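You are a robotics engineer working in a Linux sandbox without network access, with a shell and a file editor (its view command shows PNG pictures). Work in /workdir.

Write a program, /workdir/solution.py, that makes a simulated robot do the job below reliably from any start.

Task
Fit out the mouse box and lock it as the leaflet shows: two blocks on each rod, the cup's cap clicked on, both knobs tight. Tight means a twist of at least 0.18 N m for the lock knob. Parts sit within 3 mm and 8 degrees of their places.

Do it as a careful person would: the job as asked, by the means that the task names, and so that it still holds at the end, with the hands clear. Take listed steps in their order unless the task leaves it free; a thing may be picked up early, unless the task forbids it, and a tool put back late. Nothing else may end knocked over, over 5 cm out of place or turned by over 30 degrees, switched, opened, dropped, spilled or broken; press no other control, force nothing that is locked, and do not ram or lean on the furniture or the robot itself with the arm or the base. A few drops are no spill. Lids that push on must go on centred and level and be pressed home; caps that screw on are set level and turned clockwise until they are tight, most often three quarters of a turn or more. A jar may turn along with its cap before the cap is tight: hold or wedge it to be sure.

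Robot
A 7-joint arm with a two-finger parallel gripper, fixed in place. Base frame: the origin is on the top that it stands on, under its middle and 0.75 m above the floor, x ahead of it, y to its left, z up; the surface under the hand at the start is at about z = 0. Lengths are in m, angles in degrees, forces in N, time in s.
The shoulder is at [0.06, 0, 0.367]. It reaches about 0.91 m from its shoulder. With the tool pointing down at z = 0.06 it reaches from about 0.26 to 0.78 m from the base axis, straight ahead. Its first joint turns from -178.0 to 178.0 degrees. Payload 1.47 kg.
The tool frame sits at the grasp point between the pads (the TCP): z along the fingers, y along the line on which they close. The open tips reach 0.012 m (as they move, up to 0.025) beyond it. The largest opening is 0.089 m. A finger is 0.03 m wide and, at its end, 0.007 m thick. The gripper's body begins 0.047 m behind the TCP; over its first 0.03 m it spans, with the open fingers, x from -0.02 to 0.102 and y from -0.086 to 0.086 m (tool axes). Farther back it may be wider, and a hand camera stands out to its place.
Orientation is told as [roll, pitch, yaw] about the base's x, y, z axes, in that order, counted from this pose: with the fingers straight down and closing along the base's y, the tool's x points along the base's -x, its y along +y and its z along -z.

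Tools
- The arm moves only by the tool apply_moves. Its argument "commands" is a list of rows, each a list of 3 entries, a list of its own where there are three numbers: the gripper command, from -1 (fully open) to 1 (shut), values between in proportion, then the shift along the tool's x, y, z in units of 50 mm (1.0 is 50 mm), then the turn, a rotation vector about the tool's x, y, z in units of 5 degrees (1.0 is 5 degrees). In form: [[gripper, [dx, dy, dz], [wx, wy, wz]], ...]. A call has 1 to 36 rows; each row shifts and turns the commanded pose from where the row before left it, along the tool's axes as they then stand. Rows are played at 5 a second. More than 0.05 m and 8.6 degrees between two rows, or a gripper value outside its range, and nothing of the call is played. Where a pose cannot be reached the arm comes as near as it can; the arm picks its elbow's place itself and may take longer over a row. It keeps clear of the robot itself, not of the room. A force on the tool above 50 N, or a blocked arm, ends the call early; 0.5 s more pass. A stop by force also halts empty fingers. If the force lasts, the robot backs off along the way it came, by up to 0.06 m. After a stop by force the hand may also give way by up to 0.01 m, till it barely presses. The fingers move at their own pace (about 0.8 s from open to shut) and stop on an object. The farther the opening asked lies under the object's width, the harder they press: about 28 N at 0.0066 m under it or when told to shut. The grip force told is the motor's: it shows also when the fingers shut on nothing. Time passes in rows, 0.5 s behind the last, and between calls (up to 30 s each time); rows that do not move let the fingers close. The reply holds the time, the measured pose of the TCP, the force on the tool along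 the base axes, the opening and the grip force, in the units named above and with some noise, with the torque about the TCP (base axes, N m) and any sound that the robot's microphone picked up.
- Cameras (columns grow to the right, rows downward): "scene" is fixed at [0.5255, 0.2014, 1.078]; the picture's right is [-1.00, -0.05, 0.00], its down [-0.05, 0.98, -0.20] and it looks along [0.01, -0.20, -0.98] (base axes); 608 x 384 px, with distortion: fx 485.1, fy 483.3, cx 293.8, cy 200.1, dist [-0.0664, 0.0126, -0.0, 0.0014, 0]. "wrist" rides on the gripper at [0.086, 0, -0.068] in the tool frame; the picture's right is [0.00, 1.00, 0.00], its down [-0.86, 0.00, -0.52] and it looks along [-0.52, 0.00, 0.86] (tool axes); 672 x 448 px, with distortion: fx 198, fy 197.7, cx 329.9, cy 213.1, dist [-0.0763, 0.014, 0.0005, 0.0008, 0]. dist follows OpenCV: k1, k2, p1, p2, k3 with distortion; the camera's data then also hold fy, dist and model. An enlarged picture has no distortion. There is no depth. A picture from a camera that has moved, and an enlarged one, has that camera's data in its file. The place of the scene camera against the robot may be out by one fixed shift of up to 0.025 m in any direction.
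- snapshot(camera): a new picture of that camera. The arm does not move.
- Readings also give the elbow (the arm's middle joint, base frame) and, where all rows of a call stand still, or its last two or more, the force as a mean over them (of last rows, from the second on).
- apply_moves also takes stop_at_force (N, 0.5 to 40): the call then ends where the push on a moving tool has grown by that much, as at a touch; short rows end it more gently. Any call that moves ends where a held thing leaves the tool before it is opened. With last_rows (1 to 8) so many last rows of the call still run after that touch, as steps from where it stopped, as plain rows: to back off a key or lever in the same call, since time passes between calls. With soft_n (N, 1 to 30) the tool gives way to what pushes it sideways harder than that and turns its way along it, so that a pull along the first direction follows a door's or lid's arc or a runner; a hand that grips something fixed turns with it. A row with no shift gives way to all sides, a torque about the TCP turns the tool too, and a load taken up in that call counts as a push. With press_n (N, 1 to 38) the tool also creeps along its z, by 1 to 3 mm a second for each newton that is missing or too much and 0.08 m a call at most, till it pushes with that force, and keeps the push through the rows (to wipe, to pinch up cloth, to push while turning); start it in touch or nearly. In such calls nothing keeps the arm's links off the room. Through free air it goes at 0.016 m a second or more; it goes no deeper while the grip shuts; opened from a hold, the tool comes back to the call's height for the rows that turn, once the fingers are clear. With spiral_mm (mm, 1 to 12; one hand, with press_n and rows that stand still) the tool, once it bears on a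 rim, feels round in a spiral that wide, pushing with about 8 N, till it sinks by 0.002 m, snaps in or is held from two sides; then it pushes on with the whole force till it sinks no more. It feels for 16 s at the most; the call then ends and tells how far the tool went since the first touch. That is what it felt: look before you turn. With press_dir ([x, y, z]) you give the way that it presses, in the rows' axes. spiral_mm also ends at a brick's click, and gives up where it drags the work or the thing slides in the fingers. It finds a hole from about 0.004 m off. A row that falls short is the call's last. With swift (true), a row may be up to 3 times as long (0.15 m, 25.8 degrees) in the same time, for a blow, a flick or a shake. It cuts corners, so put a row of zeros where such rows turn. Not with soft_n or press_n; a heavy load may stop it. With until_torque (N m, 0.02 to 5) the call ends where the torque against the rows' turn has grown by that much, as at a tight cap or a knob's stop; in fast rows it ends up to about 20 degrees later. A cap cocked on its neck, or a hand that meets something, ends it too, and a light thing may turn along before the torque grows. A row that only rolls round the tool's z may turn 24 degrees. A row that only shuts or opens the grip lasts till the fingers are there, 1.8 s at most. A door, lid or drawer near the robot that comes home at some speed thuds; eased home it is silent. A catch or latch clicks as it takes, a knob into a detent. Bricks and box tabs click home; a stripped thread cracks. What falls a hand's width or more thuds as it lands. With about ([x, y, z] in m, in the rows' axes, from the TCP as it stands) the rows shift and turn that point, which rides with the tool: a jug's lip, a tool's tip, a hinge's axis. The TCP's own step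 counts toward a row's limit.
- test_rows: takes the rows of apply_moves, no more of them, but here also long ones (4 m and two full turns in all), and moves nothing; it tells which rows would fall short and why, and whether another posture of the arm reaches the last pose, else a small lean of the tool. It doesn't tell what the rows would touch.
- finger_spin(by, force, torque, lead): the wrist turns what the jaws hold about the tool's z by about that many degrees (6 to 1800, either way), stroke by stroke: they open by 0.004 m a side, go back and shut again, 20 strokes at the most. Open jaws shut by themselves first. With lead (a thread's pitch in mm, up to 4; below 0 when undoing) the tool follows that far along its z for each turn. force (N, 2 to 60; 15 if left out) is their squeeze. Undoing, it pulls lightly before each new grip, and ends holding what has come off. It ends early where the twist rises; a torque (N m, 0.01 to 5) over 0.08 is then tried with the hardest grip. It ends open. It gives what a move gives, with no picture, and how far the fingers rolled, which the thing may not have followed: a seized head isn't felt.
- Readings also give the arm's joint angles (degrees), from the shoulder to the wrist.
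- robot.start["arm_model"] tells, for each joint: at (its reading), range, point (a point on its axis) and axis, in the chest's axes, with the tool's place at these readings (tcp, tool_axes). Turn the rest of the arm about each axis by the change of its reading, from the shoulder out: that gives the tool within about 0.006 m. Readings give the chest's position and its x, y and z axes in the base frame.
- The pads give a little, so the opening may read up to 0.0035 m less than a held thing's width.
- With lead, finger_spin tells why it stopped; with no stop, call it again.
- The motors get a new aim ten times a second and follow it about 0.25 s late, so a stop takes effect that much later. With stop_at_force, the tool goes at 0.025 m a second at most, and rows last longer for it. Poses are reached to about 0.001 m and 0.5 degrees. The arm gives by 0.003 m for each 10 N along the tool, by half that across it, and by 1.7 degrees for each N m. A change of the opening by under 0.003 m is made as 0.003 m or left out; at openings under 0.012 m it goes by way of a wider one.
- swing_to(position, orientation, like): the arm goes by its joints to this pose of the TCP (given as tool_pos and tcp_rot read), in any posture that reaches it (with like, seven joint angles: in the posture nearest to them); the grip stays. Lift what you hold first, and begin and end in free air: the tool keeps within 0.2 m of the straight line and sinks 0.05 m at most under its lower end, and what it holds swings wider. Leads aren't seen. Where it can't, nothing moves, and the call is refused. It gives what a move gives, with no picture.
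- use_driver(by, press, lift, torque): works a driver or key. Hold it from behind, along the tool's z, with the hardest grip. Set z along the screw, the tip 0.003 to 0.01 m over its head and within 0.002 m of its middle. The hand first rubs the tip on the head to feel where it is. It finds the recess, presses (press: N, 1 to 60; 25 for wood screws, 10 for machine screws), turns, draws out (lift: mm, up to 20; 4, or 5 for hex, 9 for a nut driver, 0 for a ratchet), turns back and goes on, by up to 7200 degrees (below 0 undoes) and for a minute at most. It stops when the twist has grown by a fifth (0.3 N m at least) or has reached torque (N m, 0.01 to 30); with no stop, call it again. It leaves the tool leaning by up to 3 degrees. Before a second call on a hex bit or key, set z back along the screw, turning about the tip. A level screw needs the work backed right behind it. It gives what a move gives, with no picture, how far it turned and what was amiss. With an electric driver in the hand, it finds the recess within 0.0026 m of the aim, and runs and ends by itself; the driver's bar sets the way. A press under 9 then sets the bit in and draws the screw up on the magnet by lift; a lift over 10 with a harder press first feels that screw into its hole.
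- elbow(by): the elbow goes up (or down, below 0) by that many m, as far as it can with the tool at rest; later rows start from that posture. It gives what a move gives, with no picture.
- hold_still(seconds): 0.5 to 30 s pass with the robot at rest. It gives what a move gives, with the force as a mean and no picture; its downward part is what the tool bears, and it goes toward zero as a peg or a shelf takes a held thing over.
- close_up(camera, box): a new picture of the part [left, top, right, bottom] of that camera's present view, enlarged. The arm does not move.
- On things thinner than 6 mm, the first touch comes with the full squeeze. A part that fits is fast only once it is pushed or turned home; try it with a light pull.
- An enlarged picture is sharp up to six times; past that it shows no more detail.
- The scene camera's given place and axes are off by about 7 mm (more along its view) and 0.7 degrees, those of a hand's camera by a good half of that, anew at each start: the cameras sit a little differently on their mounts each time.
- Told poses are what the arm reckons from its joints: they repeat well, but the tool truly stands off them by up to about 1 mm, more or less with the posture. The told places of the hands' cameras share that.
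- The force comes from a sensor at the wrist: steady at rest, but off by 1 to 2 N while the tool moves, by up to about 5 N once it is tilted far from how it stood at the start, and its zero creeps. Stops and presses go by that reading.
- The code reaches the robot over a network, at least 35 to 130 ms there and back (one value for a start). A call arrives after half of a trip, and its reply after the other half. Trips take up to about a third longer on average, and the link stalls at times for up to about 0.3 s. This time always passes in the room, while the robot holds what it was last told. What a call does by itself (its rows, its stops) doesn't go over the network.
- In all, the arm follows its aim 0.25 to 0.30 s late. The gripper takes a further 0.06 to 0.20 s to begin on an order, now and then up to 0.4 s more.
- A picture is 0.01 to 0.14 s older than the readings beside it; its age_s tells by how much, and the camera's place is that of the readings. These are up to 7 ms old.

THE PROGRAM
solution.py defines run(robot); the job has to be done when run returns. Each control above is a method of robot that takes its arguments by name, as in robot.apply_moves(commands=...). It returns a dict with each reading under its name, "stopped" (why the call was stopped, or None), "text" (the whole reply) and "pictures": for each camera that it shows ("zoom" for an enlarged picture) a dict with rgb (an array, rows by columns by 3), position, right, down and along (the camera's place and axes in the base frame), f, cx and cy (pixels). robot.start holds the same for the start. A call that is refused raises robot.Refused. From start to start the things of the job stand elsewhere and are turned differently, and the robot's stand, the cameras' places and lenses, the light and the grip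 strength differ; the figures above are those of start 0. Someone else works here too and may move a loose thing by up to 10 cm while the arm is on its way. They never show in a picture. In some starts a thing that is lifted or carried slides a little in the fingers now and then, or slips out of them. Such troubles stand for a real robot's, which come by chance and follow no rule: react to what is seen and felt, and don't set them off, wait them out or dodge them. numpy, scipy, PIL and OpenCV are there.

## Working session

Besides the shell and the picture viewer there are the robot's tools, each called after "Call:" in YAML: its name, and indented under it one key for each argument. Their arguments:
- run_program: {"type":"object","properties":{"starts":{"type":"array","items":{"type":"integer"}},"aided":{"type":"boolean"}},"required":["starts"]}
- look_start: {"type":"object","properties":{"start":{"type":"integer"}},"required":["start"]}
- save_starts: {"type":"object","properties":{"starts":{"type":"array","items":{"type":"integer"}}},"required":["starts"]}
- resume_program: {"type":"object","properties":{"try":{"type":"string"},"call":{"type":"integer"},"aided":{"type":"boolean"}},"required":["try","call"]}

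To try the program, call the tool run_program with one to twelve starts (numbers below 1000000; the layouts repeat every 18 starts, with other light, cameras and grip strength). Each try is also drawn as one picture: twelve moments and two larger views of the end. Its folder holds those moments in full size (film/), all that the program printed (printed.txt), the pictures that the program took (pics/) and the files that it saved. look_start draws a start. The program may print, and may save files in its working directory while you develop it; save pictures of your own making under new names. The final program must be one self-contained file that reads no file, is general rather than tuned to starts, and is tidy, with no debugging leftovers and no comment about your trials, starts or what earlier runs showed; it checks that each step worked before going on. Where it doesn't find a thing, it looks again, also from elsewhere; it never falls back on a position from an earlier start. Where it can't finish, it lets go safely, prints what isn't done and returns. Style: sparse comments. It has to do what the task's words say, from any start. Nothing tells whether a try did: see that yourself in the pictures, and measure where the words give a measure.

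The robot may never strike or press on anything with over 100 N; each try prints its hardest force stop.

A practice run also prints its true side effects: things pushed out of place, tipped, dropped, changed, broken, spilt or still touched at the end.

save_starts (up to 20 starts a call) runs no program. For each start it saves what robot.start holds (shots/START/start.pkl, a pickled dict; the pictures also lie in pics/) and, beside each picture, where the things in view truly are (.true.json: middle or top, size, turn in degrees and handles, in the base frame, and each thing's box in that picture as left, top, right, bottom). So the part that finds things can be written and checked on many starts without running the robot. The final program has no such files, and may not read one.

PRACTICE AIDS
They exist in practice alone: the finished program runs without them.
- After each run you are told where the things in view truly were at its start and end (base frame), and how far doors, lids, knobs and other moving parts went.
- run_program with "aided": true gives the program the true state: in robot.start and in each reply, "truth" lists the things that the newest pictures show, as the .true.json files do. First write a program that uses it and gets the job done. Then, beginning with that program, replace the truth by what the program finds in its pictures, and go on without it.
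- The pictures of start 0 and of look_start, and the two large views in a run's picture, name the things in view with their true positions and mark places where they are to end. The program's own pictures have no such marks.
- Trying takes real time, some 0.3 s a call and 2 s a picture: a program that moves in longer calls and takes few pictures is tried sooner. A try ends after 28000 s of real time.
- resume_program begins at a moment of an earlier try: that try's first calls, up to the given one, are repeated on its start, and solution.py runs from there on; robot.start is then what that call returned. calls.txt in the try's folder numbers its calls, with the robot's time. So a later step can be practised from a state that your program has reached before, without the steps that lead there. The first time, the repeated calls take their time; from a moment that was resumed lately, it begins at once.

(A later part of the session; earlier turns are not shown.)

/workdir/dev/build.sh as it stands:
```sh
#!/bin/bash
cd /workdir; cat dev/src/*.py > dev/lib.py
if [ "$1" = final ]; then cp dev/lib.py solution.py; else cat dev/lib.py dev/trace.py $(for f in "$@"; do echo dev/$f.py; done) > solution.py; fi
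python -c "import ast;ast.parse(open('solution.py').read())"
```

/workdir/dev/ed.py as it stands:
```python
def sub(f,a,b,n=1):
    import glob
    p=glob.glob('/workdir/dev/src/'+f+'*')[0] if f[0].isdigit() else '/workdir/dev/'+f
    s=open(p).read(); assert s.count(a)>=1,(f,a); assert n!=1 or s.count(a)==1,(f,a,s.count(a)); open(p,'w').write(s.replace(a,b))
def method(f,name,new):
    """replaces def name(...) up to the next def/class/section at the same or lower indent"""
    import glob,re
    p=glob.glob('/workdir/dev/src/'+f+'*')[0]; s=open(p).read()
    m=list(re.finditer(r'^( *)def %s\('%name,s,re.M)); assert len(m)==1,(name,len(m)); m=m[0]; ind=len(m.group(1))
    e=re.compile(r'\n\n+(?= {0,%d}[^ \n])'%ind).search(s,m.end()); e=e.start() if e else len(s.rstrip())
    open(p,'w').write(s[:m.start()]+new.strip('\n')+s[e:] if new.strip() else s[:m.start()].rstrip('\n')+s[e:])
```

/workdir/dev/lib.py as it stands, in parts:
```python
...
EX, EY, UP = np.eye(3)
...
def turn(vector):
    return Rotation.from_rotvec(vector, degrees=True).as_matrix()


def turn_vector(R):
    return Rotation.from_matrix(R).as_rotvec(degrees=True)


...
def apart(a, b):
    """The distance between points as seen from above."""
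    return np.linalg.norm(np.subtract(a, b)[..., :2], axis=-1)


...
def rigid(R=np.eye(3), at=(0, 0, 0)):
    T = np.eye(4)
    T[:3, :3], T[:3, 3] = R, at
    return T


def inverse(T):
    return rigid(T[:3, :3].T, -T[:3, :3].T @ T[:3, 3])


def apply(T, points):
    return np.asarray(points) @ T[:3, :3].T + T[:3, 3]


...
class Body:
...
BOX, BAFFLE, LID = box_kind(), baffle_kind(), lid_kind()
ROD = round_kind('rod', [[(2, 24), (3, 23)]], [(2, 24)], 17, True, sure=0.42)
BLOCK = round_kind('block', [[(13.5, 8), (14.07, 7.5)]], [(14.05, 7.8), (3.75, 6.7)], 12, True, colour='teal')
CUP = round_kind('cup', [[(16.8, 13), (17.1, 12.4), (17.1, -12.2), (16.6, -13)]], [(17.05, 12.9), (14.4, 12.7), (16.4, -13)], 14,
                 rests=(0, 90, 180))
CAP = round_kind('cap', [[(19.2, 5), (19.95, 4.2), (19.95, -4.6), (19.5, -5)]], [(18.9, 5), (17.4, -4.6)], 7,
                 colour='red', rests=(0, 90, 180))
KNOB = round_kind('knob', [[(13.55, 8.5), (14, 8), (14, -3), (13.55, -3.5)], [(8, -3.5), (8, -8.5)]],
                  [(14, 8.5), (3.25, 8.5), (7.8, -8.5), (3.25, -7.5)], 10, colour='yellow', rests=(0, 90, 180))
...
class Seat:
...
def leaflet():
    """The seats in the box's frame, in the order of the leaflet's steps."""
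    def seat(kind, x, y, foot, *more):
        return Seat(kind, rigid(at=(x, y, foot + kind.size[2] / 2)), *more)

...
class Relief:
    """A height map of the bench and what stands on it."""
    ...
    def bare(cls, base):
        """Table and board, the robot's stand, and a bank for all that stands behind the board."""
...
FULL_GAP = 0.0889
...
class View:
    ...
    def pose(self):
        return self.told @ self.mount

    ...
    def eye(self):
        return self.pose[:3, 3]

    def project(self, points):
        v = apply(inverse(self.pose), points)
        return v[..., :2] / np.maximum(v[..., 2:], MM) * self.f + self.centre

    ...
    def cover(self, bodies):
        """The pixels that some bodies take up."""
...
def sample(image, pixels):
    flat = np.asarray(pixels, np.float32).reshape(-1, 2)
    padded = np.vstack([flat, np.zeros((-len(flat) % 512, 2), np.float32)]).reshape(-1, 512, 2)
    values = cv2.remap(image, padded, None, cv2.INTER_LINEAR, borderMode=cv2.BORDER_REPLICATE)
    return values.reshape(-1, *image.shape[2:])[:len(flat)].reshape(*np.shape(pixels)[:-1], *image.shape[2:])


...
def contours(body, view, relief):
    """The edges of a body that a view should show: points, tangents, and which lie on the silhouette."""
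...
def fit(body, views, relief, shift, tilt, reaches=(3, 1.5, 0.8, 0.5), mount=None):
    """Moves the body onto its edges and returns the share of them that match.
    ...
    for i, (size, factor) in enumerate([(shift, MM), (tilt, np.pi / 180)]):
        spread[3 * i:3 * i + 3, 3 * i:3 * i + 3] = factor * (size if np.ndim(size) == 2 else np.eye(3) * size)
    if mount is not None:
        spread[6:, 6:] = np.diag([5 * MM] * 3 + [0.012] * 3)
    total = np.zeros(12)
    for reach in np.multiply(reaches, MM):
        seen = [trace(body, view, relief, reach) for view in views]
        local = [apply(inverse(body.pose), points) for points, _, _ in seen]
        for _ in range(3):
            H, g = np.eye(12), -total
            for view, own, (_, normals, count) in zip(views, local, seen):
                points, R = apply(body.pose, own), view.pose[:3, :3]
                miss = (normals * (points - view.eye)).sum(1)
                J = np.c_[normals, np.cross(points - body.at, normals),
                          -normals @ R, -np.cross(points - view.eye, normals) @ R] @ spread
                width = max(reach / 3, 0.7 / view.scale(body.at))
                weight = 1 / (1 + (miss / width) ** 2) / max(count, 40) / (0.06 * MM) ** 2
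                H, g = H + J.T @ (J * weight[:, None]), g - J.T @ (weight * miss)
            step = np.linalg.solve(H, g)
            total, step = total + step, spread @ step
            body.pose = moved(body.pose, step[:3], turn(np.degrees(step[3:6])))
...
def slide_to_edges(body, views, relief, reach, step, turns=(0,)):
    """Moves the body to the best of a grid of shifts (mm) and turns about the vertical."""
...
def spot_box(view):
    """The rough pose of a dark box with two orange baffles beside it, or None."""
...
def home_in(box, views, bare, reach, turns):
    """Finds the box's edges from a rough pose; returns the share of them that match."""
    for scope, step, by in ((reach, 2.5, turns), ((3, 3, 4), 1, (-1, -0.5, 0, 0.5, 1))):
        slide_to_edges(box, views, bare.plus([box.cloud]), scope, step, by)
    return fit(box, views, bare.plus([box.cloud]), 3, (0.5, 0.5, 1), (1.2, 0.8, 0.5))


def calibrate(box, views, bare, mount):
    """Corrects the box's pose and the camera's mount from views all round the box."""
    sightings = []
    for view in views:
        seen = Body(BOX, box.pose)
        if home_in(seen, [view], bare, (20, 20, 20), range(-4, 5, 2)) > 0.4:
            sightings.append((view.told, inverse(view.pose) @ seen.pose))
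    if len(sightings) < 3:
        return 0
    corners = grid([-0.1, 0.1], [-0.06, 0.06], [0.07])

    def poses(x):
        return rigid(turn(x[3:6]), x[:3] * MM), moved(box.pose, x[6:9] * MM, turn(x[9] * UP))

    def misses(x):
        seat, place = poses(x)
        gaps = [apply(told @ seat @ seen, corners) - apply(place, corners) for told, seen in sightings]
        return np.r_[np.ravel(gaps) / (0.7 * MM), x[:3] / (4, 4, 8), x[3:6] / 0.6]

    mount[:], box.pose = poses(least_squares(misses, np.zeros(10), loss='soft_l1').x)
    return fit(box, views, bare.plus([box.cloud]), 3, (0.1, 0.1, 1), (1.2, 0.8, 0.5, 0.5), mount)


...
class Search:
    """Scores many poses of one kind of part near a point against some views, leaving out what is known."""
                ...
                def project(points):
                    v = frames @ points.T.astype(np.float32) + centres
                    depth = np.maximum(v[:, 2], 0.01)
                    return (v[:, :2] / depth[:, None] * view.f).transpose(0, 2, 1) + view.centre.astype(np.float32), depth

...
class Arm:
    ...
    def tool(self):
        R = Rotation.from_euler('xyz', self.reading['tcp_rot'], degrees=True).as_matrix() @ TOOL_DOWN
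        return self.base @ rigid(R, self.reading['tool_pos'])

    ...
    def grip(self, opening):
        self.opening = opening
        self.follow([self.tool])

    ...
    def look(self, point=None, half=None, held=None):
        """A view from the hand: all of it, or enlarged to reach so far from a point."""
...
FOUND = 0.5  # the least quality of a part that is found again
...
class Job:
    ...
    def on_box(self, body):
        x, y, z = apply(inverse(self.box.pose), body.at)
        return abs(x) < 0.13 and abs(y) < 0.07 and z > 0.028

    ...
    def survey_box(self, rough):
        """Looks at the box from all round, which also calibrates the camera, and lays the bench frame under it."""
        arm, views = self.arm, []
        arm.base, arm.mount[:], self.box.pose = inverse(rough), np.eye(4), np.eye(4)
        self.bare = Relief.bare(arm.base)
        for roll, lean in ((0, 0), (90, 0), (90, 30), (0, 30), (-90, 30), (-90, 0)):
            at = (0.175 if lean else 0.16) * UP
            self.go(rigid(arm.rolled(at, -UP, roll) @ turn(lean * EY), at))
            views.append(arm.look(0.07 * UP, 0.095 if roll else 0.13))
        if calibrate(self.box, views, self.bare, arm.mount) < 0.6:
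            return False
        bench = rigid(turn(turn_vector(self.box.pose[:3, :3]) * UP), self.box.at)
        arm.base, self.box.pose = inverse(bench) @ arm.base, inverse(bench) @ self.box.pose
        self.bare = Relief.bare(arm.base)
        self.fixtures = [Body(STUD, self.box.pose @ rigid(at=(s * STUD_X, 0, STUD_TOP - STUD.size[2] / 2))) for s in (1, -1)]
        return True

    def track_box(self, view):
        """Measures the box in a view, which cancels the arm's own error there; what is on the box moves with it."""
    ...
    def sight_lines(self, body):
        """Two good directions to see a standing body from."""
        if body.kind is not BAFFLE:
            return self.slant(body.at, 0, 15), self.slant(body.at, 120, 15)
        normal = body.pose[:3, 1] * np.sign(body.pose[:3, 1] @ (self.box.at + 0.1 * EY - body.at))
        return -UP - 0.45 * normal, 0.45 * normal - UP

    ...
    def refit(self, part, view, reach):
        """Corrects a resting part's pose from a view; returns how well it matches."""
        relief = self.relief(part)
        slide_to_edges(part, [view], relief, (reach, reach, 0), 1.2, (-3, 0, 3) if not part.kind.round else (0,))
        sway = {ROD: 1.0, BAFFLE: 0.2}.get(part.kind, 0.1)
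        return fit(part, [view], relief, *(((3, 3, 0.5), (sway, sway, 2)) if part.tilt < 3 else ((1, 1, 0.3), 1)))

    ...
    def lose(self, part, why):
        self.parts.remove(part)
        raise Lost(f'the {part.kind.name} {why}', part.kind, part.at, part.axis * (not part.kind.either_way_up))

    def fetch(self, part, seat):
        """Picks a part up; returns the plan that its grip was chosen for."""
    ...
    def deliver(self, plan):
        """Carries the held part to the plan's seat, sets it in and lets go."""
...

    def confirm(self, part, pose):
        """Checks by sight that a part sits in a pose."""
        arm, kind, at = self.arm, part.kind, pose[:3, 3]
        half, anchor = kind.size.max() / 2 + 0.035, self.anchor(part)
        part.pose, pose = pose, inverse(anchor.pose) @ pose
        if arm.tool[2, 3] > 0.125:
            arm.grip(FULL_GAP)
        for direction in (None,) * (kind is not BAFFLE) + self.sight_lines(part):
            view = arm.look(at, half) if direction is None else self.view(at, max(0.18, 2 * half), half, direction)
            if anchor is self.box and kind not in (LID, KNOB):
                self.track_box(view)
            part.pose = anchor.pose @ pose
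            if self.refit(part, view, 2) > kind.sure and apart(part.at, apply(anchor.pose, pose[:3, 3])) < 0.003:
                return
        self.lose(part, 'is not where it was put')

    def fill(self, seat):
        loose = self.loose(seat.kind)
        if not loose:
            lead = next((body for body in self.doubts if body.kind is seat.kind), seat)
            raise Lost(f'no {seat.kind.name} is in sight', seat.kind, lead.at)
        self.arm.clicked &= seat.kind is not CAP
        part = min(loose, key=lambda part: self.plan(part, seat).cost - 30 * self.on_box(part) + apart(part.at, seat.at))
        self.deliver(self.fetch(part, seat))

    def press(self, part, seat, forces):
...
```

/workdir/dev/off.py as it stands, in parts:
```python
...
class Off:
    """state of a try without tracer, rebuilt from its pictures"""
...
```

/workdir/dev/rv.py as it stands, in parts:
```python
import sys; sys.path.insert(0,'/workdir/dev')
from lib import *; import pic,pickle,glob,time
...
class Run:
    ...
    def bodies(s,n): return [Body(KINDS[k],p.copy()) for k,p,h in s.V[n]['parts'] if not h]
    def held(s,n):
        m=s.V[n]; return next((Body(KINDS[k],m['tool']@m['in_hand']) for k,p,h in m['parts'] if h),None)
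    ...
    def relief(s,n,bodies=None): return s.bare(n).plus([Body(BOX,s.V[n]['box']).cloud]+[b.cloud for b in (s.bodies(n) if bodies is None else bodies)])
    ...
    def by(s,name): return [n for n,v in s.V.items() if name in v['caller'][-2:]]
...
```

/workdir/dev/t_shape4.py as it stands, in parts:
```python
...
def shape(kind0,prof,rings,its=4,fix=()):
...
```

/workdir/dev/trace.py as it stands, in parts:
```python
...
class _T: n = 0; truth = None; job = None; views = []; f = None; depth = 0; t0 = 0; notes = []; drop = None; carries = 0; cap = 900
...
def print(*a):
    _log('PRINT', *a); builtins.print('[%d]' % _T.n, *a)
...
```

```bash
cd /workdir; export OMP_NUM_THREADS=1 OPENBLAS_NUM_THREADS=1; cat > /tmp/e.py <<'E'
import sys; sys.path.insert(0,'/workdir/dev')
from ed import *
sub('60',"""        if calibrate(self.box, views, self.bare, arm.mount) < 0.6:
            return False
""","""        for _ in range(3):
            quality = calibrate(self.box, views, self.bare, arm.mount)
        if quality < 0.6:
            return False
""")
sub('30',"home_in(seen, [view], bare, (20, 20, 20), range(-4, 5, 2))","home_in(seen, [view], bare, (22.5, 22.5, 27.5), range(-4, 5, 2))")
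method('60','confirm','''    def confirm(self, part, pose):
        """Checks by sight that a part sits in a pose. More views must speak for that than against it, for a rod two more."""
        arm, kind, at = self.arm, part.kind, pose[:3, 3]
        half, anchor, votes = kind.size.max() / 2 + 0.035, self.anchor(part), 0
        part.pose, pose = pose, inverse(anchor.pose) @ pose
        if arm.tool[2, 3] > 0.125:
            arm.grip(FULL_GAP)
        in_view = kind is not BAFFLE and apart(arm.tool[:3, 3], at) < 0.06
        for direction in (None,) * in_view + self.sight_lines(part):
            view = arm.look(at, half) if direction is None else self.view(at, max(0.18, 2 * half), half, direction)
            if anchor is self.box and kind not in (LID, KNOB):
                self.track_box(view)
            part.pose = anchor.pose @ pose
            seen = self.refit(part, view, 2) > kind.sure
            if kind is ROD:
                seen = Search(ROD, [view], self.relief(part), [], at, 0).quality(Body(ROD, part.pose), True) > FOUND
            votes += 1 if seen and apart(part.at, apply(anchor.pose, pose[:3, 3])) < 0.003 else -1
            if votes > (kind is ROD):
                return
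        self.lose(part, 'is not where it was put')
''')
E
python /tmp/e.py; dev/build.sh; cat > dev/t_rodconf.py <<'E'
import sys,re; sys.path.insert(0,'/workdir/dev')
from rv import *
from multiprocessing import Pool
def one(d):
    r=Run(d); out=[]
    for n in r.by('confirm'):
        bs=r.bodies(n); v=r.view(n); tool=r.V[n]['tool']
        b=min([b for b in bs if b.kind in (ROD,BLOCK,CUP,CAP,KNOB,LID,BAFFLE)],key=lambda b:np.linalg.norm(v.project(b.at)-np.array(v.rgb.shape[1::-1])/2)+1e3*(b.kind is ROD and any(o.kind is BLOCK and apart(o.at,b.at)<.005 for o in bs)))
        if b.kind is not ROD: continue
        rel=r.relief(n,[o for o in bs if o is not b]); slide_to_edges(b,[v],rel,(2,2,0),1.2,(0,)); q=fit(b,[v],rel,(3,3,.5),(1,1,2))
        out.append('%.2f/%.2f'%(q,Search(ROD,[v],rel,[],b.at,0).quality(Body(ROD,b.pose),True)))
    return ' '.join(out)
if __name__=='__main__':
    cv2.setNumThreads(1)
    with Pool(2) as P: print(' | '.join(P.map(one,sorted(x for p in sys.argv[1:] for x in glob.glob('/workdir/runs/%s*'%p)))))
E
python dev/t_rodconf.py 034_ 035_ 041_
```

```text
0.65/0.83 0.75/0.91 | 0.67/0.85 0.57/0.79 | 0.60/0.81 0.58/0.76 | 0.62/0.81 0.56/0.76 | 0.74/0.88 0.60/0.82 | 0.80/0.94 0.58/0.76 | 0.60/0.82 0.69/0.87 | 0.67/0.85 0.76/0.90 | 0.65/0.83 0.61/0.76 | 0.60/0.80 0.68/0.86 | 0.63/0.81 0.71/0.88 | 0.65/0.84 0.76/0.90 | 0.65/0.79 0.57/0.76 | 0.71/0.88 0.80/0.93 | 0.54/0.67 0.56/0.67 | 0.70/0.91 0.70/0.87 | 0.70/0.87 0.62/0.83 | 0.73/0.88 0.73/0.88 | 0.72/0.88 0.52/0.68 | 0.78/0.95 0.60/0.81 | 0.60/0.82 0.56/0.79 | 0.55/0.73 0.53/0.64 | 0.61/0.81 0.68/0.87 | 0.60/0.80 0.56/0.78 | 0.67/0.84 | 0.56/0.73 0.59/0.72 | 0.58/0.81 0.58/0.81 | 0.65/0.85 0.59/0.82 | 0.73/0.90 0.70/0.87 | 0.51/0.76 0.71/0.87
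```

```bash
cd /workdir; export OMP_NUM_THREADS=1 OPENBLAS_NUM_THREADS=1; cat > dev/t_cal3.py <<'E'
import sys; sys.path.insert(0,'/workdir/dev')
from off import *
from multiprocessing import Pool
TRUE=np.array([(.495,.304,45),(.565,-.135,0),(.46,.269,45)])
def one(d):
    o=Off.__new__(Off); o.d=d; ns=sorted(int(f.split('/')[-1].split('_')[0]) for f in glob.glob(d+'/pics/*_zoom.png'))
    o.base,o.mount=np.eye(4),np.eye(4); rough=spot_box(o.view(ns[1])); rng=np.random.default_rng(sum(map(ord,d)))
    t=min(TRUE,key=lambda t:apart(t[:2],rough[:2,3]))
    rough=rigid(turn((t[2]+rng.choice([-3,3,6,-6]))*UP),np.r_[t[:2],0]+turn(rng.uniform(0,360)*UP)@EX*rng.uniform(.02,.035))
    o.base=inverse(rough); box=Body(BOX,np.eye(4)); bare=Relief.bare(o.base); views=[o.view(n) for n in ns[2:8]]
    s='%16s rough %s %+.0f'%(d.split('/')[-1],((rough[:2,3]-t[:2])*1e3).round().astype(int),turn_vector(rough[:3,:3])[2]-t[2]); t0=time.time()
    for i in range(3):
        q=calibrate(box,views,bare,o.mount); p=rough@box.pose
        s+=' | %.2f z%+.1f'%(q,p[2,3]*1e3)
    return s+' %s %+.1f m %.1f %.0fs'%(((p[:3,3]-np.r_[t[:2],0])*1e3).round(1),turn_vector(p[:3,:3])[2]-t[2],o.mount[2,3]*1e3,time.time()-t0)
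if __name__=='__main__':
    cv2.setNumThreads(1); ds=sorted(x for p in sys.argv[1:] for x in glob.glob('/workdir/runs/%s*'%p))
    with Pool(2) as P:
        for x in P.imap(one,ds): print(x,flush=True)
E
timeout 500 python dev/t_cal3.py 042_ 041_ 038_start8
```

```text
     038_start82 rough [11 25] +3 | 0.53 z-6.9 | 0.66 z+0.1 | 0.81 z+0.2 [0.4 1.3 0.2] +0.0 m -10.5 12s
     038_start83 rough [-19 -22] -6 | 0.48 z+0.5 | 0.85 z+0.4 | 0.85 z+0.4 [0.4 0.1 0.4] +0.1 m -5.1 12s
     038_start84 rough [ 13 -25] -6 | 0.74 z+0.2 | 0.76 z+0.1 | 0.76 z+0.1 [ 0.6 -0.9  0.1] -0.0 m 0.3 12s
     038_start85 rough [26 -5] -6 | 0.78 z-0.3 | 0.77 z-0.3 | 0.77 z-0.4 [-1.  -0.6 -0.4] -0.1 m 2.0 12s
     038_start86 rough [-3 29] -3 | 0.51 z-4.3 | 0.82 z+0.6 | 0.82 z+0.6 [-0.3  0.6  0.6] -0.1 m -3.2 10s
     038_start87 rough [-25  -9] -3 | 0.81 z+0.6 | 0.82 z+0.6 | 0.81 z+0.6 [-0.5 -0.5  0.6] +0.1 m -0.2 11s
     038_start88 rough [-34  -7] +6 | 0.77 z+0.4 | 0.77 z+0.4 | 0.77 z+0.4 [-1.9  0.2  0.4] +0.1 m 5.5 11s
     038_start89 rough [ 7 25] -6 | 0.77 z+0.9 | 0.83 z+1.0 | 0.82 z+1.0 [-1.2  0.1  1. ] -0.1 m 4.9 11s
     041_start94 rough [ 4 22] -6 | 0.79 z+0.9 | 0.81 z+0.7 | 0.81 z+0.7 [ 0.6 -0.2  0.7] +0.0 m -6.3 11s
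     041_start95 rough [-31   9] -6 | 0.81 z+0.4 | 0.80 z+0.3 | 0.80 z+0.3 [-1.3 -0.7  0.3] -0.1 m 1.6 10s
     041_start96 rough [ 12 -29] +6 | 0.00 z+0.0 | 0.00 z+0.0 | 0.00 z+0.0 [ 12.2 -29.4   0. ] +6.0 m 0.0 10s
     041_start97 rough [11 25] +3 | 0.49 z-1.0 | 0.80 z+0.1 | 0.80 z+0.1 [ 0.5 -1.9  0.1] -0.1 m 1.9 10s
     041_start98 rough [-19 -22] -6 | 0.39 z-7.5 | 0.74 z+0.4 | 0.75 z+0.3 [ 0.9 -1.1  0.3] -0.0 m 3.7 10s
     041_start99 rough [ 13 -25] -6 | 0.35 z-1.2 | 0.81 z+0.3 | 0.82 z+0.4 [-0.8  0.1  0.4] +0.0 m -19.1 10s
    042_start100 rough [  3 -29] -6 | 0.82 z+0.8 | 0.82 z+0.8 | 0.82 z+0.8 [0.1 1.4 0.8] +0.3 m 4.6 10s
    042_start101 rough [-22  -4] -6 | 0.79 z+0.3 | 0.77 z+0.9 | 0.76 z+0.9 [-1.6  2.   0.9] -0.4 m 7.1 10s
    042_start102 rough [10 32] +6 | 0.00 z+0.0 | 0.00 z+0.0 | 0.00 z+0.0 [ 9.6 32.2  0. ] +6.0 m 0.0 10s
    042_start103 rough [-21  23] +6 | 0.28 z-8.3 | 0.62 z+0.3 | 0.82 z+0.6 [-0.7 -0.8  0.6] +0.4 m -2.5 10s
    042_start104 rough [ 21 -24] -3 | 0.41 z+1.4 | 0.80 z-0.0 | 0.79 z-0.0 [-0.7 -0.1 -0. ] +0.4 m 1.2 10s
    042_start105 rough [-27 -22] +6 | 0.25 z-14.9 | 0.70 z+0.0 | 0.75 z+0.1 [0.7 0.6 0.1] +0.2 m -6.3 11s
    042_start106 rough [25  1] +6 | 0.78 z+0.3 | 0.84 z+0.4 | 0.84 z+0.4 [0.6 0.9 0.4] -0.0 m 12.4 11s
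    042_start107 rough [-18  25] +6 | 0.83 z-0.1 | 0.83 z-0.0 | 0.83 z-0.0 [-0.4 -0.4 -0. ] +0.1 m 4.0 11s
    042_start108 rough [ 5 21] +3 | 0.83 z+0.5 | 0.83 z+0.5 | 0.83 z+0.5 [-0.   1.1  0.5] +0.3 m 0.1 12s
    042_start109 rough [23 20] -3 | 0.37 z-3.0 | 0.76 z-0.9 | 0.80 z-0.8 [-0.5 -0.2 -0.8] +0.5 m 9.8 12s
    042_start110 rough [-22  -4] -6 | 0.80 z+0.3 | 0.80 z+0.3 | 0.80 z+0.3 [-1.   0.8  0.3] +0.2 m -4.9 11s
    042_start111 rough [10 32] +6 | 0.38 z+1.0 | 0.84 z+0.9 | 0.84 z+0.9 [0.3 0.7 0.9] -0.0 m 4.1 11s
```

```bash
cd /workdir; export OMP_NUM_THREADS=1 OPENBLAS_NUM_THREADS=1; cat > dev/t_guide.py <<'E'
import sys,re; sys.path.insert(0,'/workdir/dev')
from rv import *
from multiprocessing import Pool
def one(d):
    r=Run(d); out=[]
    for n in r.by('deliver'):
        h=r.held(n)
        if h is None or h.kind is not BLOCK: continue
        bs=r.bodies(n); v=r.view(n); v.held=h
        g=[b for b in bs if b.kind is ROD and apart(b.at,h.at)<.012]
        if not g: continue
        b=g[0]; rel=r.relief(n,[o for o in bs if o is not b])
        vis=len(contours(b,v,rel)[0]); top=sample(v.cover([h]),v.project(b.top))
        out.append('%d%s:%.2f'%(vis,'h'*int(top>.5),Search(ROD,[v],rel,[],b.at,0).quality(Body(ROD,b.pose),True)))
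    return ' '.join(out)
if __name__=='__main__':
    cv2.setNumThreads(1)
    with Pool(2) as P: print(' | '.join(P.map(one,sorted(x for p in sys.argv[1:] for x in glob.glob('/workdir/runs/%s*'%p)))))
E
python dev/t_guide.py 034_ 035_; cat > /tmp/v.py <<'E'
import sys; sys.path.insert(0,'/workdir/dev')
from off import *
o=Off('042_start107')
seats=leaflet(); known=o.studs+[Body(s.kind,s.pose) for s in seats[:3]]; rel=o.relief(known[:-1])
for n,s in ((239,2),(262,3),(339,3),(409,3)):
    v=o.view(n,.028); b=Body(ROD,seats[s].pose); print(n,len(contours(b,v,rel)[0]),'quality %.2f'%Search(ROD,[v],rel,[],b.at,0).quality(b,True))
E
python /tmp/v.py
```

```text
rough [ 570. -134.    0.] [0. 0. 0.]
calibrated 0.8381759483454398 [4.74 4.18 4.07] [0.06 0.27 0.05] box [ 564.57 -135.4    -0.08] [ 0.    0.   -0.11]
239 85 quality 0.89
262 84 quality 0.04
339 0 quality 0.00
409 0 quality 0.00multiprocessing.pool.RemoteTraceback: 
"""
Traceback (most recent call last):
  File "/workdir/dev/t_guide.py", line 13, in one
    vis=len(contours(b,v,rel)[0]); top=sample(v.cover([h]),v.project(b.top))
                                       ~~~~~~^^^^^^^^^^^^^^^^^^^^^^^^^^^^^^^
  File "/workdir/dev/lib.py", line 589, in sample
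    return values.reshape(-1, *image.shape[2:])[:len(flat)].reshape(*np.shape(pixels)[:-1], *image.shape[2:])
           ~~~~~~~~~~~~~~~~~~~~~~~~~~~~~~~~~~~~~~~~~~~~~~~~~~~~~~~~^^^^^^^^^^^^^^^^^^^^^^^^^^^^^^^^^^^^^^^^^^
TypeError: reshape() takes exactly 1 argument (0 given)
"""

The above exception was the direct cause of the following exception:

Traceback (most recent call last):
  File "/workdir/dev/t_guide.py", line 18, in <module>
    with Pool(2) as P: print(' | '.join(P.map(one,sorted(x for p in sys.argv[1:] for x in glob.glob('/workdir/runs/%s*'%p)))))
                                        ~~~~~^^^^^^^^^^^^^^^^^^^^^^^^^^^^^^^^^^^^^^^^^^^^^^^^^^^^^^^^^^^^^^^^^^^^^^^^^^^^^^^
TypeError: reshape() takes exactly 1 argument (0 given)
```

```bash
cd /workdir; export OMP_NUM_THREADS=1 OPENBLAS_NUM_THREADS=1; sed -i 's/v.project(b.top))/v.project(b.top[None]))[0]/' dev/t_guide.py; python dev/t_guide.py 034_ 035_
```

```text
75:0.83 77:0.83 52:0.56 59:0.72 | 54h:0.55 50h:0.42 60:0.76 60:0.31 | 71h:0.81 79:0.92 58:0.76 61:0.35 | 85:0.86 68h:0.01 59:0.59 60:0.65 | 84:0.91 77:0.80 60:-0.21 60:0.35 | 80:0.89 68h:0.87 60:0.52 61:0.67 | 60h:0.94 71h:0.79 49h:0.05 60:0.37 | 66h:0.79 85:0.89 49h:-0.22 60:0.67 | 74h:0.78 70h:0.78 60:0.62 52:0.38 | 61h:0.81 84:0.94 61:0.61 61:0.76 | 68h:0.97 78:0.82 54:0.78 60:0.21 | 75:0.89 78:0.84 46h:0.20 60:0.33 | 77:0.76 73h:0.84 50h:0.43 60:0.53 | 76:0.94 69h:0.80 60:0.70 59:0.62 | 84:0.83 78:0.84 59:0.69 52:0.62 | 68h:0.83 73:0.89 60:0.44 60:0.39 | 60h:0.85 84:0.94 59:0.67 38h:0.36 | 64h:0.78 84:0.81 37h:-0.24 44h:0.60 | 83:0.84 60h:0.85 60:0.54 61:0.69 | 74:0.74 53h:0.96 60:0.69 60:0.39 | 69h:0.82 69h:0.79 60:0.66 60:0.56 | 72h:0.74 85:0.94 50h:0.74 59:0.71 | 72h:0.44 84:0.92 59:-0.22 59:0.65 | 77:0.79 73:0.78 59:0.52 60:0.37
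```

```bash
cd /workdir; export OMP_NUM_THREADS=1 OPENBLAS_NUM_THREADS=1; cat > /tmp/e.py <<'E'
import sys; sys.path.insert(0,'/workdir/dev')
from ed import *
sub('60',"""        self.deliver(self.fetch(part, seat))
""","""        below = [other for other in self.parts if apart(other.at, seat.at) < 0.012]
        if part.kind is BLOCK and self.on_box(part) and [other.kind for other in below] == [ROD]:
            self.confirm(below[0], below[0].pose)  # the block may have fallen for want of its rod
        self.deliver(self.fetch(part, seat))
""")
E
python /tmp/e.py; cat > dev/drop4.py <<'E'

_DROP = dict(baffle=0.0, rod=0.8, block=0.9)
_T.cap = 1100
_open2 = Job.open_seats
Job.open_seats = lambda s: [seat for seat in _open2(s) if seat.kind in (BAFFLE, ROD) or seat.kind is BLOCK and seat.at[2] < 0.06]
_inj0 = _inject
def _inject(fn, n, k):
    if 'go' in [f.name for f in traceback.extract_stack()[-6:]] and _T.job.held:
        _T.drop = 0.97 if _T.job.held.kind is BLOCK else min(0.98, (_T.rng.integers(1, 8) + 0.1) / len(k['commands']))
    else: return fn(**k)
    return _inj0(fn, n, k)
E
dev/build.sh drop drop4
```

```text
(no output)
```

Call:
run_program:
  starts: [106,107,112,113,114,115]
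  aided: true

```text
start 106: the program ran to its end; ended at 230 s after 151 calls; force stops 0; side effects: none; picture: runs/043_start106/film.png
truly, at the start (base frame, m): baffle middle [0.433, 0.454, 0.03], turned -135.0 degrees; bait rod middle [0.417, 0.12, 0.029], turned -135.0 degrees; bait block middle [0.355, 0.194, 0.013], turned -83.0 degrees; bait block middle [0.3, 0.305, 0.013], turned -154.0 degrees; baffle middle [0.345, 0.366, 0.03], turned -135.0 degrees; bait rod middle [0.378, 0.081, 0.029], turned -135.0 degrees; bait block middle [0.345, 0.434, 0.013], turned -41.0 degrees; bait block middle [0.279, 0.195, 0.013], turned 43.0 degrees; lure cup middle [0.411, 0.496, 0.018], turned 51.0 degrees; box lid middle [0.65, 0.509, 0.017], turned -45.0 degrees; lock knob middle [0.301, 0.07, 0.014], turned 40.0 degrees; lock knob middle [0.205, 0.089, 0.012], turned 71.0 degrees; vented cap middle [0.24, 0.148, 0.01], turned 42.0 degrees
truly, at the end (base frame, m): baffle middle [0.532, 0.358, 0.056], turned -135.0 degrees; bait rod middle [0.475, 0.135, 0.008], turned -136.0 degrees; bait block middle [0.355, 0.194, 0.013], turned -83.0 degrees; bait block middle [0.301, 0.305, 0.013], turned -154.0 degrees; baffle middle [0.441, 0.267, 0.056], turned -135.0 degrees; bait rod middle [0.562, 0.329, 0.055], turned -121.0 degrees; bait block middle [0.345, 0.434, 0.013], turned -41.0 degrees; bait block middle [0.279, 0.195, 0.013], turned 43.0 degrees; lure cup middle [0.411, 0.496, 0.018], turned 51.0 degrees; box lid middle [0.65, 0.509, 0.017], turned -45.0 degrees; lock knob middle [0.301, 0.07, 0.014], turned 40.0 degrees; lock knob middle [0.205, 0.089, 0.012], turned 71.0 degrees; vented cap middle [0.24, 0.148, 0.01],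 turned 42.0 degrees; mouse box middle [0.495, 0.304, 0.051], turned -135.0 degrees; mouse box kit board middle [0.463, 0.336, 0.01], turned -135.0 degrees; blue cold water paddle middle [0.776, 0.14, 0.2], turned to -0.0 degrees (shut 0.0, open 20.0)
truly, parts that move: blue cold water paddle turns from 0 (shut) to 20 (open) degrees: -0 at the start, -0 to -0 on the way, -0 at the end; spray bottle trigger turns from 0 (shut) to 20 (open) degrees: -0 at the start, -0 to -0 on the way, -0 at the end; red hot water paddle turns from 0 (shut) to 20 (open) degrees: -0 at the start, -0 to -0 on the way, -0 at the end
[118] INJECT rod 0.28
[119] the rod slipped out
l
    return _deliver(s, plan)
  File "solution.py", line 2176, in w
    try: r = fn(s, *a, **k)
             ~~^^^^^^^^^^^^
  File "solution.py", line 1918, in deliver
    self.confirm(part, moved(pose, np.clip(part.at[2] - pose[2, 3], 0.5 * seat.proud, 1.5 * seat.proud) * UP))
    ~~~~~~~~~~~~^^^^^^^^^^^^^^^^^^^^^^^^^^^^^^^^^^^^^^^^^^^^^^^^^^^^^^^^^^^^^^^^^^^^^^^^^^^^^^^^^^^^^^^^^^^^^^
  File "solution.py", line 2176, in w
    try: r = fn(s, *a, **k)
             ~~^^^^^^^^^^^^
  File "solution.py", line 1976, in confirm
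    for direction in (None,) * in_view + self.sight_lines(part):
                     ~~~~~~~~^~~~~~~~~
TypeError: can't multiply sequence by non-int of type 'numpy.bool'

calls 151 pics 38 cpu 37 rss 345

start 107: the program ran to its end; ended at 225 s after 161 calls; force stops 0; side effects: none; picture: runs/043_start107/film.png
truly, at the start (base frame, m): baffle middle [0.627, 0.015, 0.03], turned 180.0 degrees; bait rod middle [0.38, -0.21, 0.029], turned 180.0 degrees; bait block middle [0.379, -0.041, 0.013], turned -91.0 degrees; bait block middle [0.323, -0.117, 0.013], turned -73.0 degrees; baffle middle [0.503, 0.015, 0.03], turned 180.0 degrees; bait rod middle [0.325, -0.21, 0.029], turned 180.0 degrees; bait block middle [0.332, 0.058, 0.013], turned -158.0 degrees; bait block middle [0.533, 0.062, 0.013], turned -97.0 degrees; lure cup middle [0.38, 0.005, 0.018], turned 180.0 degrees; box lid middle [0.82, -0.1, 0.017], turned -90.0 degrees; lock knob middle [0.228, -0.154, 0.014], turned -78.0 degrees; lock knob middle [0.204, -0.082, 0.012], turned 87.0 degrees; vented cap middle [0.271, -0.041, 0.01], turned -92.0 degrees; mouse box middle [0.565, -0.135, 0.051], turned 180.0 degrees; leaflet middle [0.325, -0.37, 0.133], turned 180.0 degrees; mouse box kit board middle [0.565, -0.09, 0.01], turned 180.0 degrees
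truly, at the end (base frame, m): baffle middle [0.629, -0.123, 0.056], turned 180.0 degrees; bait rod middle [0.63, -0.165, 0.055], turned -127.0 degrees; bait block middle [0.379, -0.041, 0.013], turned -91.0 degrees; bait block middle [0.323, -0.117, 0.013], turned -73.0 degrees; baffle middle [0.5, -0.123, 0.056], turned 180.0 degrees; bait rod middle [0.325, -0.21, 0.029], turned 180.0 degrees; bait block middle [0.332, 0.058, 0.013], turned -158.0 degrees; bait block middle [0.533, 0.062, 0.013], turned -97.0 degrees; lure cup middle [0.38, 0.005, 0.018], turned 180.0 degrees; box lid middle [0.82, -0.1, 0.017], turned -90.0 degrees; lock knob middle [0.228, -0.154, 0.014], turned -78.0 degrees; lock knob middle [0.204, -0.082, 0.012], turned 87.0 degrees; vented cap middle [0.271, -0.041, 0.01], turned -92.0 degrees; mouse box middle [0.565, -0.135, 0.051], turned 180.0 degrees; mouse box kit board middle [0.565, -0.09, 0.01], turned 180.0 degrees; blue cold water paddle middle [0.648, -0.45, 0.2], turned to -0.0 degrees (shut 0.0, open 20.0)
truly, parts that move: blue cold water paddle turns from 0 (shut) to 20 (open) degrees: -0 at the start, -0 to -0 on the way, -0 at the end; red hot water paddle turns from 0 (shut) to 20 (open) degrees: -0 at the start, -0 to -0 on the way, -0 at the end
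[63] the baffle is not where it was
[130] INJECT rod 0.22
[131] the rod slipped out
l
    return _deliver(s, plan)
  File "solution.py", line 2176, in w
    try: r = fn(s, *a, **k)
             ~~^^^^^^^^^^^^
  File "solution.py", line 1918, in deliver
    self.confirm(part, moved(pose, np.clip(part.at[2] - pose[2, 3], 0.5 * seat.proud, 1.5 * seat.proud) * UP))
    ~~~~~~~~~~~~^^^^^^^^^^^^^^^^^^^^^^^^^^^^^^^^^^^^^^^^^^^^^^^^^^^^^^^^^^^^^^^^^^^^^^^^^^^^^^^^^^^^^^^^^^^^^^
  File "solution.py", line 2176, in w
    try: r = fn(s, *a, **k)
             ~~^^^^^^^^^^^^
  File "solution.py", line 1976, in confirm
    for direction in (None,) * in_view + self.sight_lines(part):
                     ~~~~~~~~^~~~~~~~~
TypeError: can't multiply sequence by non-int of type 'numpy.bool'

calls 161 pics 41 cpu 41 rss 340

start 112: the program ran to its end; ended at 230 s after 149 calls; force stops 0; side effects: none; picture: runs/043_start112/film.png
truly, at the start (base frame, m): baffle middle [0.433, 0.454, 0.03], turned -135.0 degrees; bait rod middle [0.417, 0.12, 0.029], turned -135.0 degrees; bait block middle [0.316, 0.193, 0.013], turned -140.0 degrees; bait block middle [0.414, 0.497, 0.013], turned -159.0 degrees; baffle middle [0.345, 0.366, 0.03], turned -135.0 degrees; bait rod middle [0.378, 0.081, 0.029], turned -135.0 degrees; bait block middle [0.35, 0.152, 0.013], turned 137.0 degrees; bait block middle [0.368, 0.438, 0.013], turned 107.0 degrees; lure cup middle [0.25, 0.313, 0.018], turned -135.0 degrees; box lid middle [0.65, 0.509, 0.017], turned -45.0 degrees; lock knob middle [0.286, 0.045, 0.014], turned 78.0 degrees; lock knob middle [0.239, 0.122, 0.014], turned -135.0 degrees; vented cap middle [0.212, 0.219, 0.01], turned -135.0 degrees
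truly, at the end (base frame, m): baffle middle [0.532, 0.358, 0.056], turned -135.0 degrees; bait block middle [0.316, 0.193, 0.013], turned -140.0 degrees; bait block middle [0.414, 0.497, 0.013], turned -159.0 degrees; baffle middle [0.441, 0.268, 0.056], turned -135.0 degrees; bait rod middle [0.562, 0.329, 0.055], turned -126.0 degrees; bait block middle [0.35, 0.152, 0.013], turned 137.0 degrees; bait block middle [0.368, 0.438, 0.013], turned 107.0 degrees; lure cup middle [0.25, 0.313, 0.018], turned -135.0 degrees; box lid middle [0.65, 0.509, 0.017], turned -45.0 degrees; lock knob middle [0.286, 0.045, 0.014], turned 78.0 degrees; lock knob middle [0.239, 0.122, 0.014], turned -135.0 degrees; vented cap middle [0.212, 0.219, 0.01], turned -135.0 degrees; mouse box middle [0.495, 0.304, 0.051], turned -135.0 degrees; mouse box kit board middle [0.463, 0.336, 0.01], turned -135.0 degrees; blue cold water paddle middle [0.776, 0.14, 0.2], turned to -0.0 degrees (shut 0.0, open 20.0); red hot water paddle middle [0.851, 0.21, 0.2], turned to -0.0 degrees (shut 0.0, open 20.0)
truly, parts that move: blue cold water paddle turns from 0 (shut) to 20 (open) degrees: -0 at the start, -0 to -0 on the way, -0 at the end; red hot water paddle turns from 0 (shut) to 20 (open) degrees: -0 at the start, -0 to -0 on the way, -0 at the end; spray bottle trigger turns from 0 (shut) to 20 (open) degrees: -0 at the start, -0 to -0 on the way, -0 at the end
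[115] INJECT rod 0.06
[116] the rod slipped out
l
    return _deliver(s, plan)
  File "solution.py", line 2176, in w
    try: r = fn(s, *a, **k)
             ~~^^^^^^^^^^^^
  File "solution.py", line 1918, in deliver
    self.confirm(part, moved(pose, np.clip(part.at[2] - pose[2, 3], 0.5 * seat.proud, 1.5 * seat.proud) * UP))
    ~~~~~~~~~~~~^^^^^^^^^^^^^^^^^^^^^^^^^^^^^^^^^^^^^^^^^^^^^^^^^^^^^^^^^^^^^^^^^^^^^^^^^^^^^^^^^^^^^^^^^^^^^^
  File "solution.py", line 2176, in w
    try: r = fn(s, *a, **k)
             ~~^^^^^^^^^^^^
  File "solution.py", line 1976, in confirm
    for direction in (None,) * in_view + self.sight_lines(part):
                     ~~~~~~~~^~~~~~~~~
TypeError: can't multiply sequence by non-int of type 'numpy.bool'

calls 149 pics 37 cpu 38 rss 341

start 113: the program ran to its end; ended at 997 s after 639 calls; force stops 0; side effects: none; picture: runs/043_start113/film.png
truly, at the start (base frame, m): baffle middle [0.433, 0.454, 0.03], turned -135.0 degrees; bait rod middle [0.417, 0.12, 0.029], turned -135.0 degrees; bait block middle [0.378, 0.186, 0.013], turned -9.0 degrees; bait block middle [0.234, 0.296, 0.013], turned 177.0 degrees; baffle middle [0.345, 0.366, 0.03], turned -135.0 degrees; bait rod middle [0.378, 0.081, 0.029], turned -135.0 degrees; bait block middle [0.327, 0.122, 0.013], turned -135.0 degrees; bait block middle [0.298, 0.17, 0.013], turned -77.0 degrees; lure cup middle [0.269, 0.254, 0.018], turned -115.0 degrees; box lid middle [0.678, 0.477, 0.017], turned -44.0 degrees; lock knob middle [0.269, 0.038, 0.014], turned -95.0 degrees; lock knob middle [0.239, 0.122, 0.014], turned -135.0 degrees; vented cap middle [0.222, 0.191, 0.01], turned -58.0 degrees; leaflet middle [0.491, -0.032, 0.133],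 turned -135.0 degrees; blue cold water paddle middle [0.776, 0.14, 0.2], turned to -0.0 degrees (shut 0.0, open 20.0); grey and yellow cloth middle [0.704, -0.105, 0.011], its own corners [[0.694, 0.0, 0.003], [0.664, 0.039, 0.006], [0.762, -0.015, 0.003], [0.663, -0.019, 0.008]], 32% lying open
truly, at the end (base frame, m): baffle middle [0.533, 0.359, 0.056], turned -135.0 degrees; bait block middle [0.378, 0.186, 0.013], turned -9.0 degrees; bait block middle [0.234, 0.296, 0.013], turned 177.0 degrees; baffle middle [0.441, 0.267, 0.056], turned -135.0 degrees; bait rod middle [0.471, 0.237, 0.055], turned -6.0 degrees; bait block middle [0.327, 0.122, 0.013], turned -135.0 degrees; bait block middle [0.298, 0.17, 0.013], turned -77.0 degrees; lure cup middle [0.269, 0.254, 0.018], turned -115.0 degrees; box lid middle [0.678, 0.477, 0.017], turned -44.0 degrees; lock knob middle [0.27, 0.038, 0.014], turned -95.0 degrees; lock knob middle [0.239, 0.122, 0.014], turned -135.0 degrees; vented cap middle [0.222, 0.191, 0.01], turned -58.0 degrees; mouse box middle [0.495, 0.304, 0.051], turned -135.0 degrees; mouse box kit board middle [0.463, 0.336, 0.01], turned -135.0 degrees; leaflet middle [0.491, -0.032, 0.133], turned -135.0 degrees; blue cold water paddle middle [0.776, 0.14, 0.2], turned to -0.0 degrees (shut 0.0, open 20.0)
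truly, parts that move: blue cold water paddle turns from 0 (shut) to 20 (open) degrees: -0 at the start, -0 to -0 on the way, -0 at the end; red hot water paddle turns from 0 (shut) to 20 (open) degrees: -0 at the start, -0 to -0 on the way, -0 at the end
[118] INJECT rod 0.39
[119] the rod slipped out
[567] the rod was not found
[567] GIVEN UP ('rod', 1, 0)
[578] INJECT rod 0.22
[579] the rod slipped out
[608] the rod was set down to be gripped anew
l
    return _deliver(s, plan)
  File "solution.py", line 2176, in w
    try: r = fn(s, *a, **k)
             ~~^^^^^^^^^^^^
  File "solution.py", line 1918, in deliver
    self.confirm(part, moved(pose, np.clip(part.at[2] - pose[2, 3], 0.5 * seat.proud, 1.5 * seat.proud) * UP))
    ~~~~~~~~~~~~^^^^^^^^^^^^^^^^^^^^^^^^^^^^^^^^^^^^^^^^^^^^^^^^^^^^^^^^^^^^^^^^^^^^^^^^^^^^^^^^^^^^^^^^^^^^^^
  File "solution.py", line 2176, in w
    try: r = fn(s, *a, **k)
             ~~^^^^^^^^^^^^
  File "solution.py", line 1976, in confirm
    for direction in (None,) * in_view + self.sight_lines(part):
                     ~~~~~~~~^~~~~~~~~
TypeError: can't multiply sequence by non-int of type 'numpy.bool'

calls 639 pics 192 cpu 240 rss 336

start 114: the program ran to its end; ended at 310 s after 204 calls; force stops 0; side effects: none; picture: runs/043_start114/film.png
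truly, at the start (base frame, m): baffle middle [0.627, 0.015, 0.03], turned 180.0 degrees; bait rod middle [0.38, -0.21, 0.029], turned 180.0 degrees; bait block middle [0.38, -0.145, 0.013], turned 180.0 degrees; bait block middle [0.703, 0.024, 0.013], turned 13.0 degrees; baffle middle [0.503, 0.015, 0.03], turned 180.0 degrees; bait rod middle [0.325, -0.21, 0.029], turned 180.0 degrees; bait block middle [0.333, 0.069, 0.013], turned 19.0 degrees; bait block middle [0.318, -0.083, 0.013], turned 180.0 degrees; lure cup middle [0.544, 0.063, 0.018], turned 37.0 degrees; box lid middle [0.82, -0.1, 0.017], turned -90.0 degrees; lock knob middle [0.266, -0.169, 0.014], turned 124.0 degrees; lock knob middle [0.255, -0.083, 0.014], turned 180.0 degrees; vented cap middle [0.305, 0.005, 0.01], turned 180.0 degrees; leaflet middle [0.325, -0.37, 0.133], turned 180.0 degrees; old toothbrush middle [0.09, -0.18, 0.008], turned -176.0 degrees; spray bottle trigger middle [-0.058, -0.181, 0.225], turned to -0.0 degrees (shut 0.0, open 20.0)
truly, at the end (base frame, m): baffle middle [0.63, -0.123, 0.056], turned -180.0 degrees; bait rod middle [0.63, -0.166, 0.055], turned -130.0 degrees; bait block middle [0.38, -0.145, 0.013], turned 180.0 degrees; bait block middle [0.703, 0.024, 0.013], turned 13.0 degrees; baffle middle [0.5, -0.124, 0.056], turned -180.0 degrees; bait rod middle [0.325, -0.21, 0.029], turned 180.0 degrees; bait block middle [0.333, 0.069, 0.013], turned 19.0 degrees; bait block middle [0.318, -0.083, 0.013], turned 180.0 degrees; lure cup middle [0.544, 0.063, 0.018], turned 37.0 degrees; box lid middle [0.82, -0.1, 0.017], turned -90.0 degrees; lock knob middle [0.266, -0.169, 0.014], turned 124.0 degrees; lock knob middle [0.255, -0.083, 0.014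], turned 180.0 degrees; vented cap middle [0.305, 0.005, 0.01], turned 180.0 degrees; mouse box middle [0.565, -0.135, 0.051], turned -180.0 degrees; mouse box kit board middle [0.565, -0.09, 0.01], turned 180.0 degrees; blue cold water paddle middle [0.648, -0.45, 0.2], turned to -0.0 degrees (shut 0.0, open 20.0)
truly, parts that move: spray bottle trigger turns from 0 (shut) to 20 (open) degrees: -0 at the start, -0 to -0 on the way, -0 at the end; blue cold water paddle turns from 0 (shut) to 20 (open) degrees: -0 at the start, -0 to -0 on the way, -0 at the end; red hot water paddle turns from 0 (shut) to 20 (open) degrees: -0 at the start, -0 to -0 on the way, -0 at the end
[107] the baffle slipped out
[129] the arm fell short
[174] INJECT rod 0.17
[175] the rod slipped out
l
    return _deliver(s, plan)
  File "solution.py", line 2176, in w
    try: r = fn(s, *a, **k)
             ~~^^^^^^^^^^^^
  File "solution.py", line 1918, in deliver
    self.confirm(part, moved(pose, np.clip(part.at[2] - pose[2, 3], 0.5 * seat.proud, 1.5 * seat.proud) * UP))
    ~~~~~~~~~~~~^^^^^^^^^^^^^^^^^^^^^^^^^^^^^^^^^^^^^^^^^^^^^^^^^^^^^^^^^^^^^^^^^^^^^^^^^^^^^^^^^^^^^^^^^^^^^^
  File "solution.py", line 2176, in w
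    try: r = fn(s, *a, **k)
             ~~^^^^^^^^^^^^
  File "solution.py", line 1976, in confirm
    for direction in (None,) * in_view + self.sight_lines(part):
                     ~~~~~~~~^~~~~~~~~
TypeError: can't multiply sequence by non-int of type 'numpy.bool'

calls 204 pics 52 cpu 62 rss 343

start 115: the program ran to its end; ended at 216 s after 148 calls; force stops 0; side effects: none; picture: runs/043_start115/film.png
truly, at the start (base frame, m): baffle middle [0.627, 0.015, 0.03], turned 180.0 degrees; bait rod middle [0.38, -0.21, 0.029], turned 180.0 degrees; bait block middle [0.396, -0.083, 0.013], turned 129.0 degrees; bait block middle [0.478, -0.019, 0.013], turned 79.0 degrees; baffle middle [0.503, 0.015, 0.03], turned 180.0 degrees; bait rod middle [0.325, -0.21, 0.029], turned 180.0 degrees; bait block middle [0.318, -0.145, 0.013], turned 180.0 degrees; bait block middle [0.355, 0.028, 0.013], turned -128.0 degrees; lure cup middle [0.517, 0.056, 0.018], turned -52.0 degrees; box lid middle [0.82, -0.1, 0.017], turned -90.0 degrees; lock knob middle [0.25, -0.132, 0.014], turned -168.0 degrees; lock knob middle [0.255, -0.083, 0.014], turned 180.0 degrees; vented cap middle [0.295, -0.027, 0.01], turned -86.0 degrees; mouse box middle [0.565, -0.135, 0.051], turned 180.0 degrees; mouse box kit board middle [0.565, -0.09, 0.01], turned 180.0 degrees; leaflet middle [0.325, -0.37, 0.133], turned 180.0 degrees
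truly, at the end (base frame, m): baffle middle [0.63, -0.124, 0.056], turned 180.0 degrees; bait rod middle [0.459, -0.245, 0.008], turned 9.0 degrees; bait block middle [0.396, -0.083, 0.013], turned 129.0 degrees; bait block middle [0.478, -0.019, 0.013], turned 79.0 degrees; baffle middle [0.501, -0.123, 0.056], turned 180.0 degrees; bait rod middle [0.63, -0.165, 0.055], turned -161.0 degrees; bait block middle [0.318, -0.145, 0.013], turned 180.0 degrees; bait block middle [0.355, 0.028, 0.013], turned -128.0 degrees; lure cup middle [0.517, 0.056, 0.018], turned -52.0 degrees; box lid middle [0.82, -0.1, 0.017], turned -90.0 degrees; lock knob middle [0.25, -0.132, 0.014], turned -168.0 degrees; lock knob middle [0.255, -0.083, 0.014], turned 180.0 degrees; vented cap middle [0.295, -0.027, 0.01], turned -86.0 degrees; mouse box middle [0.565, -0.135, 0.051], turned 180.0 degrees; mouse box kit board middle [0.565, -0.09, 0.01], turned 180.0 degrees; blue cold water paddle middle [0.648, -0.45, 0.2], turned to -0.0 degrees (shut 0.0, open 20.0)
truly, parts that move: blue cold water paddle turns from 0 (shut) to 20 (open) degrees: -0 at the start, -0 to -0 on the way, -0 at the end; red hot water paddle turns from 0 (shut) to 20 (open) degrees: -0 at the start, -0 to -0 on the way, -0 at the end
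[115] INJECT rod 0.37
[116] the rod slipped out
l
    return _deliver(s, plan)
  File "solution.py", line 2176, in w
    try: r = fn(s, *a, **k)
             ~~^^^^^^^^^^^^
  File "solution.py", line 1918, in deliver
    self.confirm(part, moved(pose, np.clip(part.at[2] - pose[2, 3], 0.5 * seat.proud, 1.5 * seat.proud) * UP))
    ~~~~~~~~~~~~^^^^^^^^^^^^^^^^^^^^^^^^^^^^^^^^^^^^^^^^^^^^^^^^^^^^^^^^^^^^^^^^^^^^^^^^^^^^^^^^^^^^^^^^^^^^^^
  File "solution.py", line 2176, in w
    try: r = fn(s, *a, **k)
             ~~^^^^^^^^^^^^
  File "solution.py", line 1976, in confirm
    for direction in (None,) * in_view + self.sight_lines(part):
                     ~~~~~~~~^~~~~~~~~
TypeError: can't multiply sequence by non-int of type 'numpy.bool'

calls 148 pics 37 cpu 39 rss 345
```

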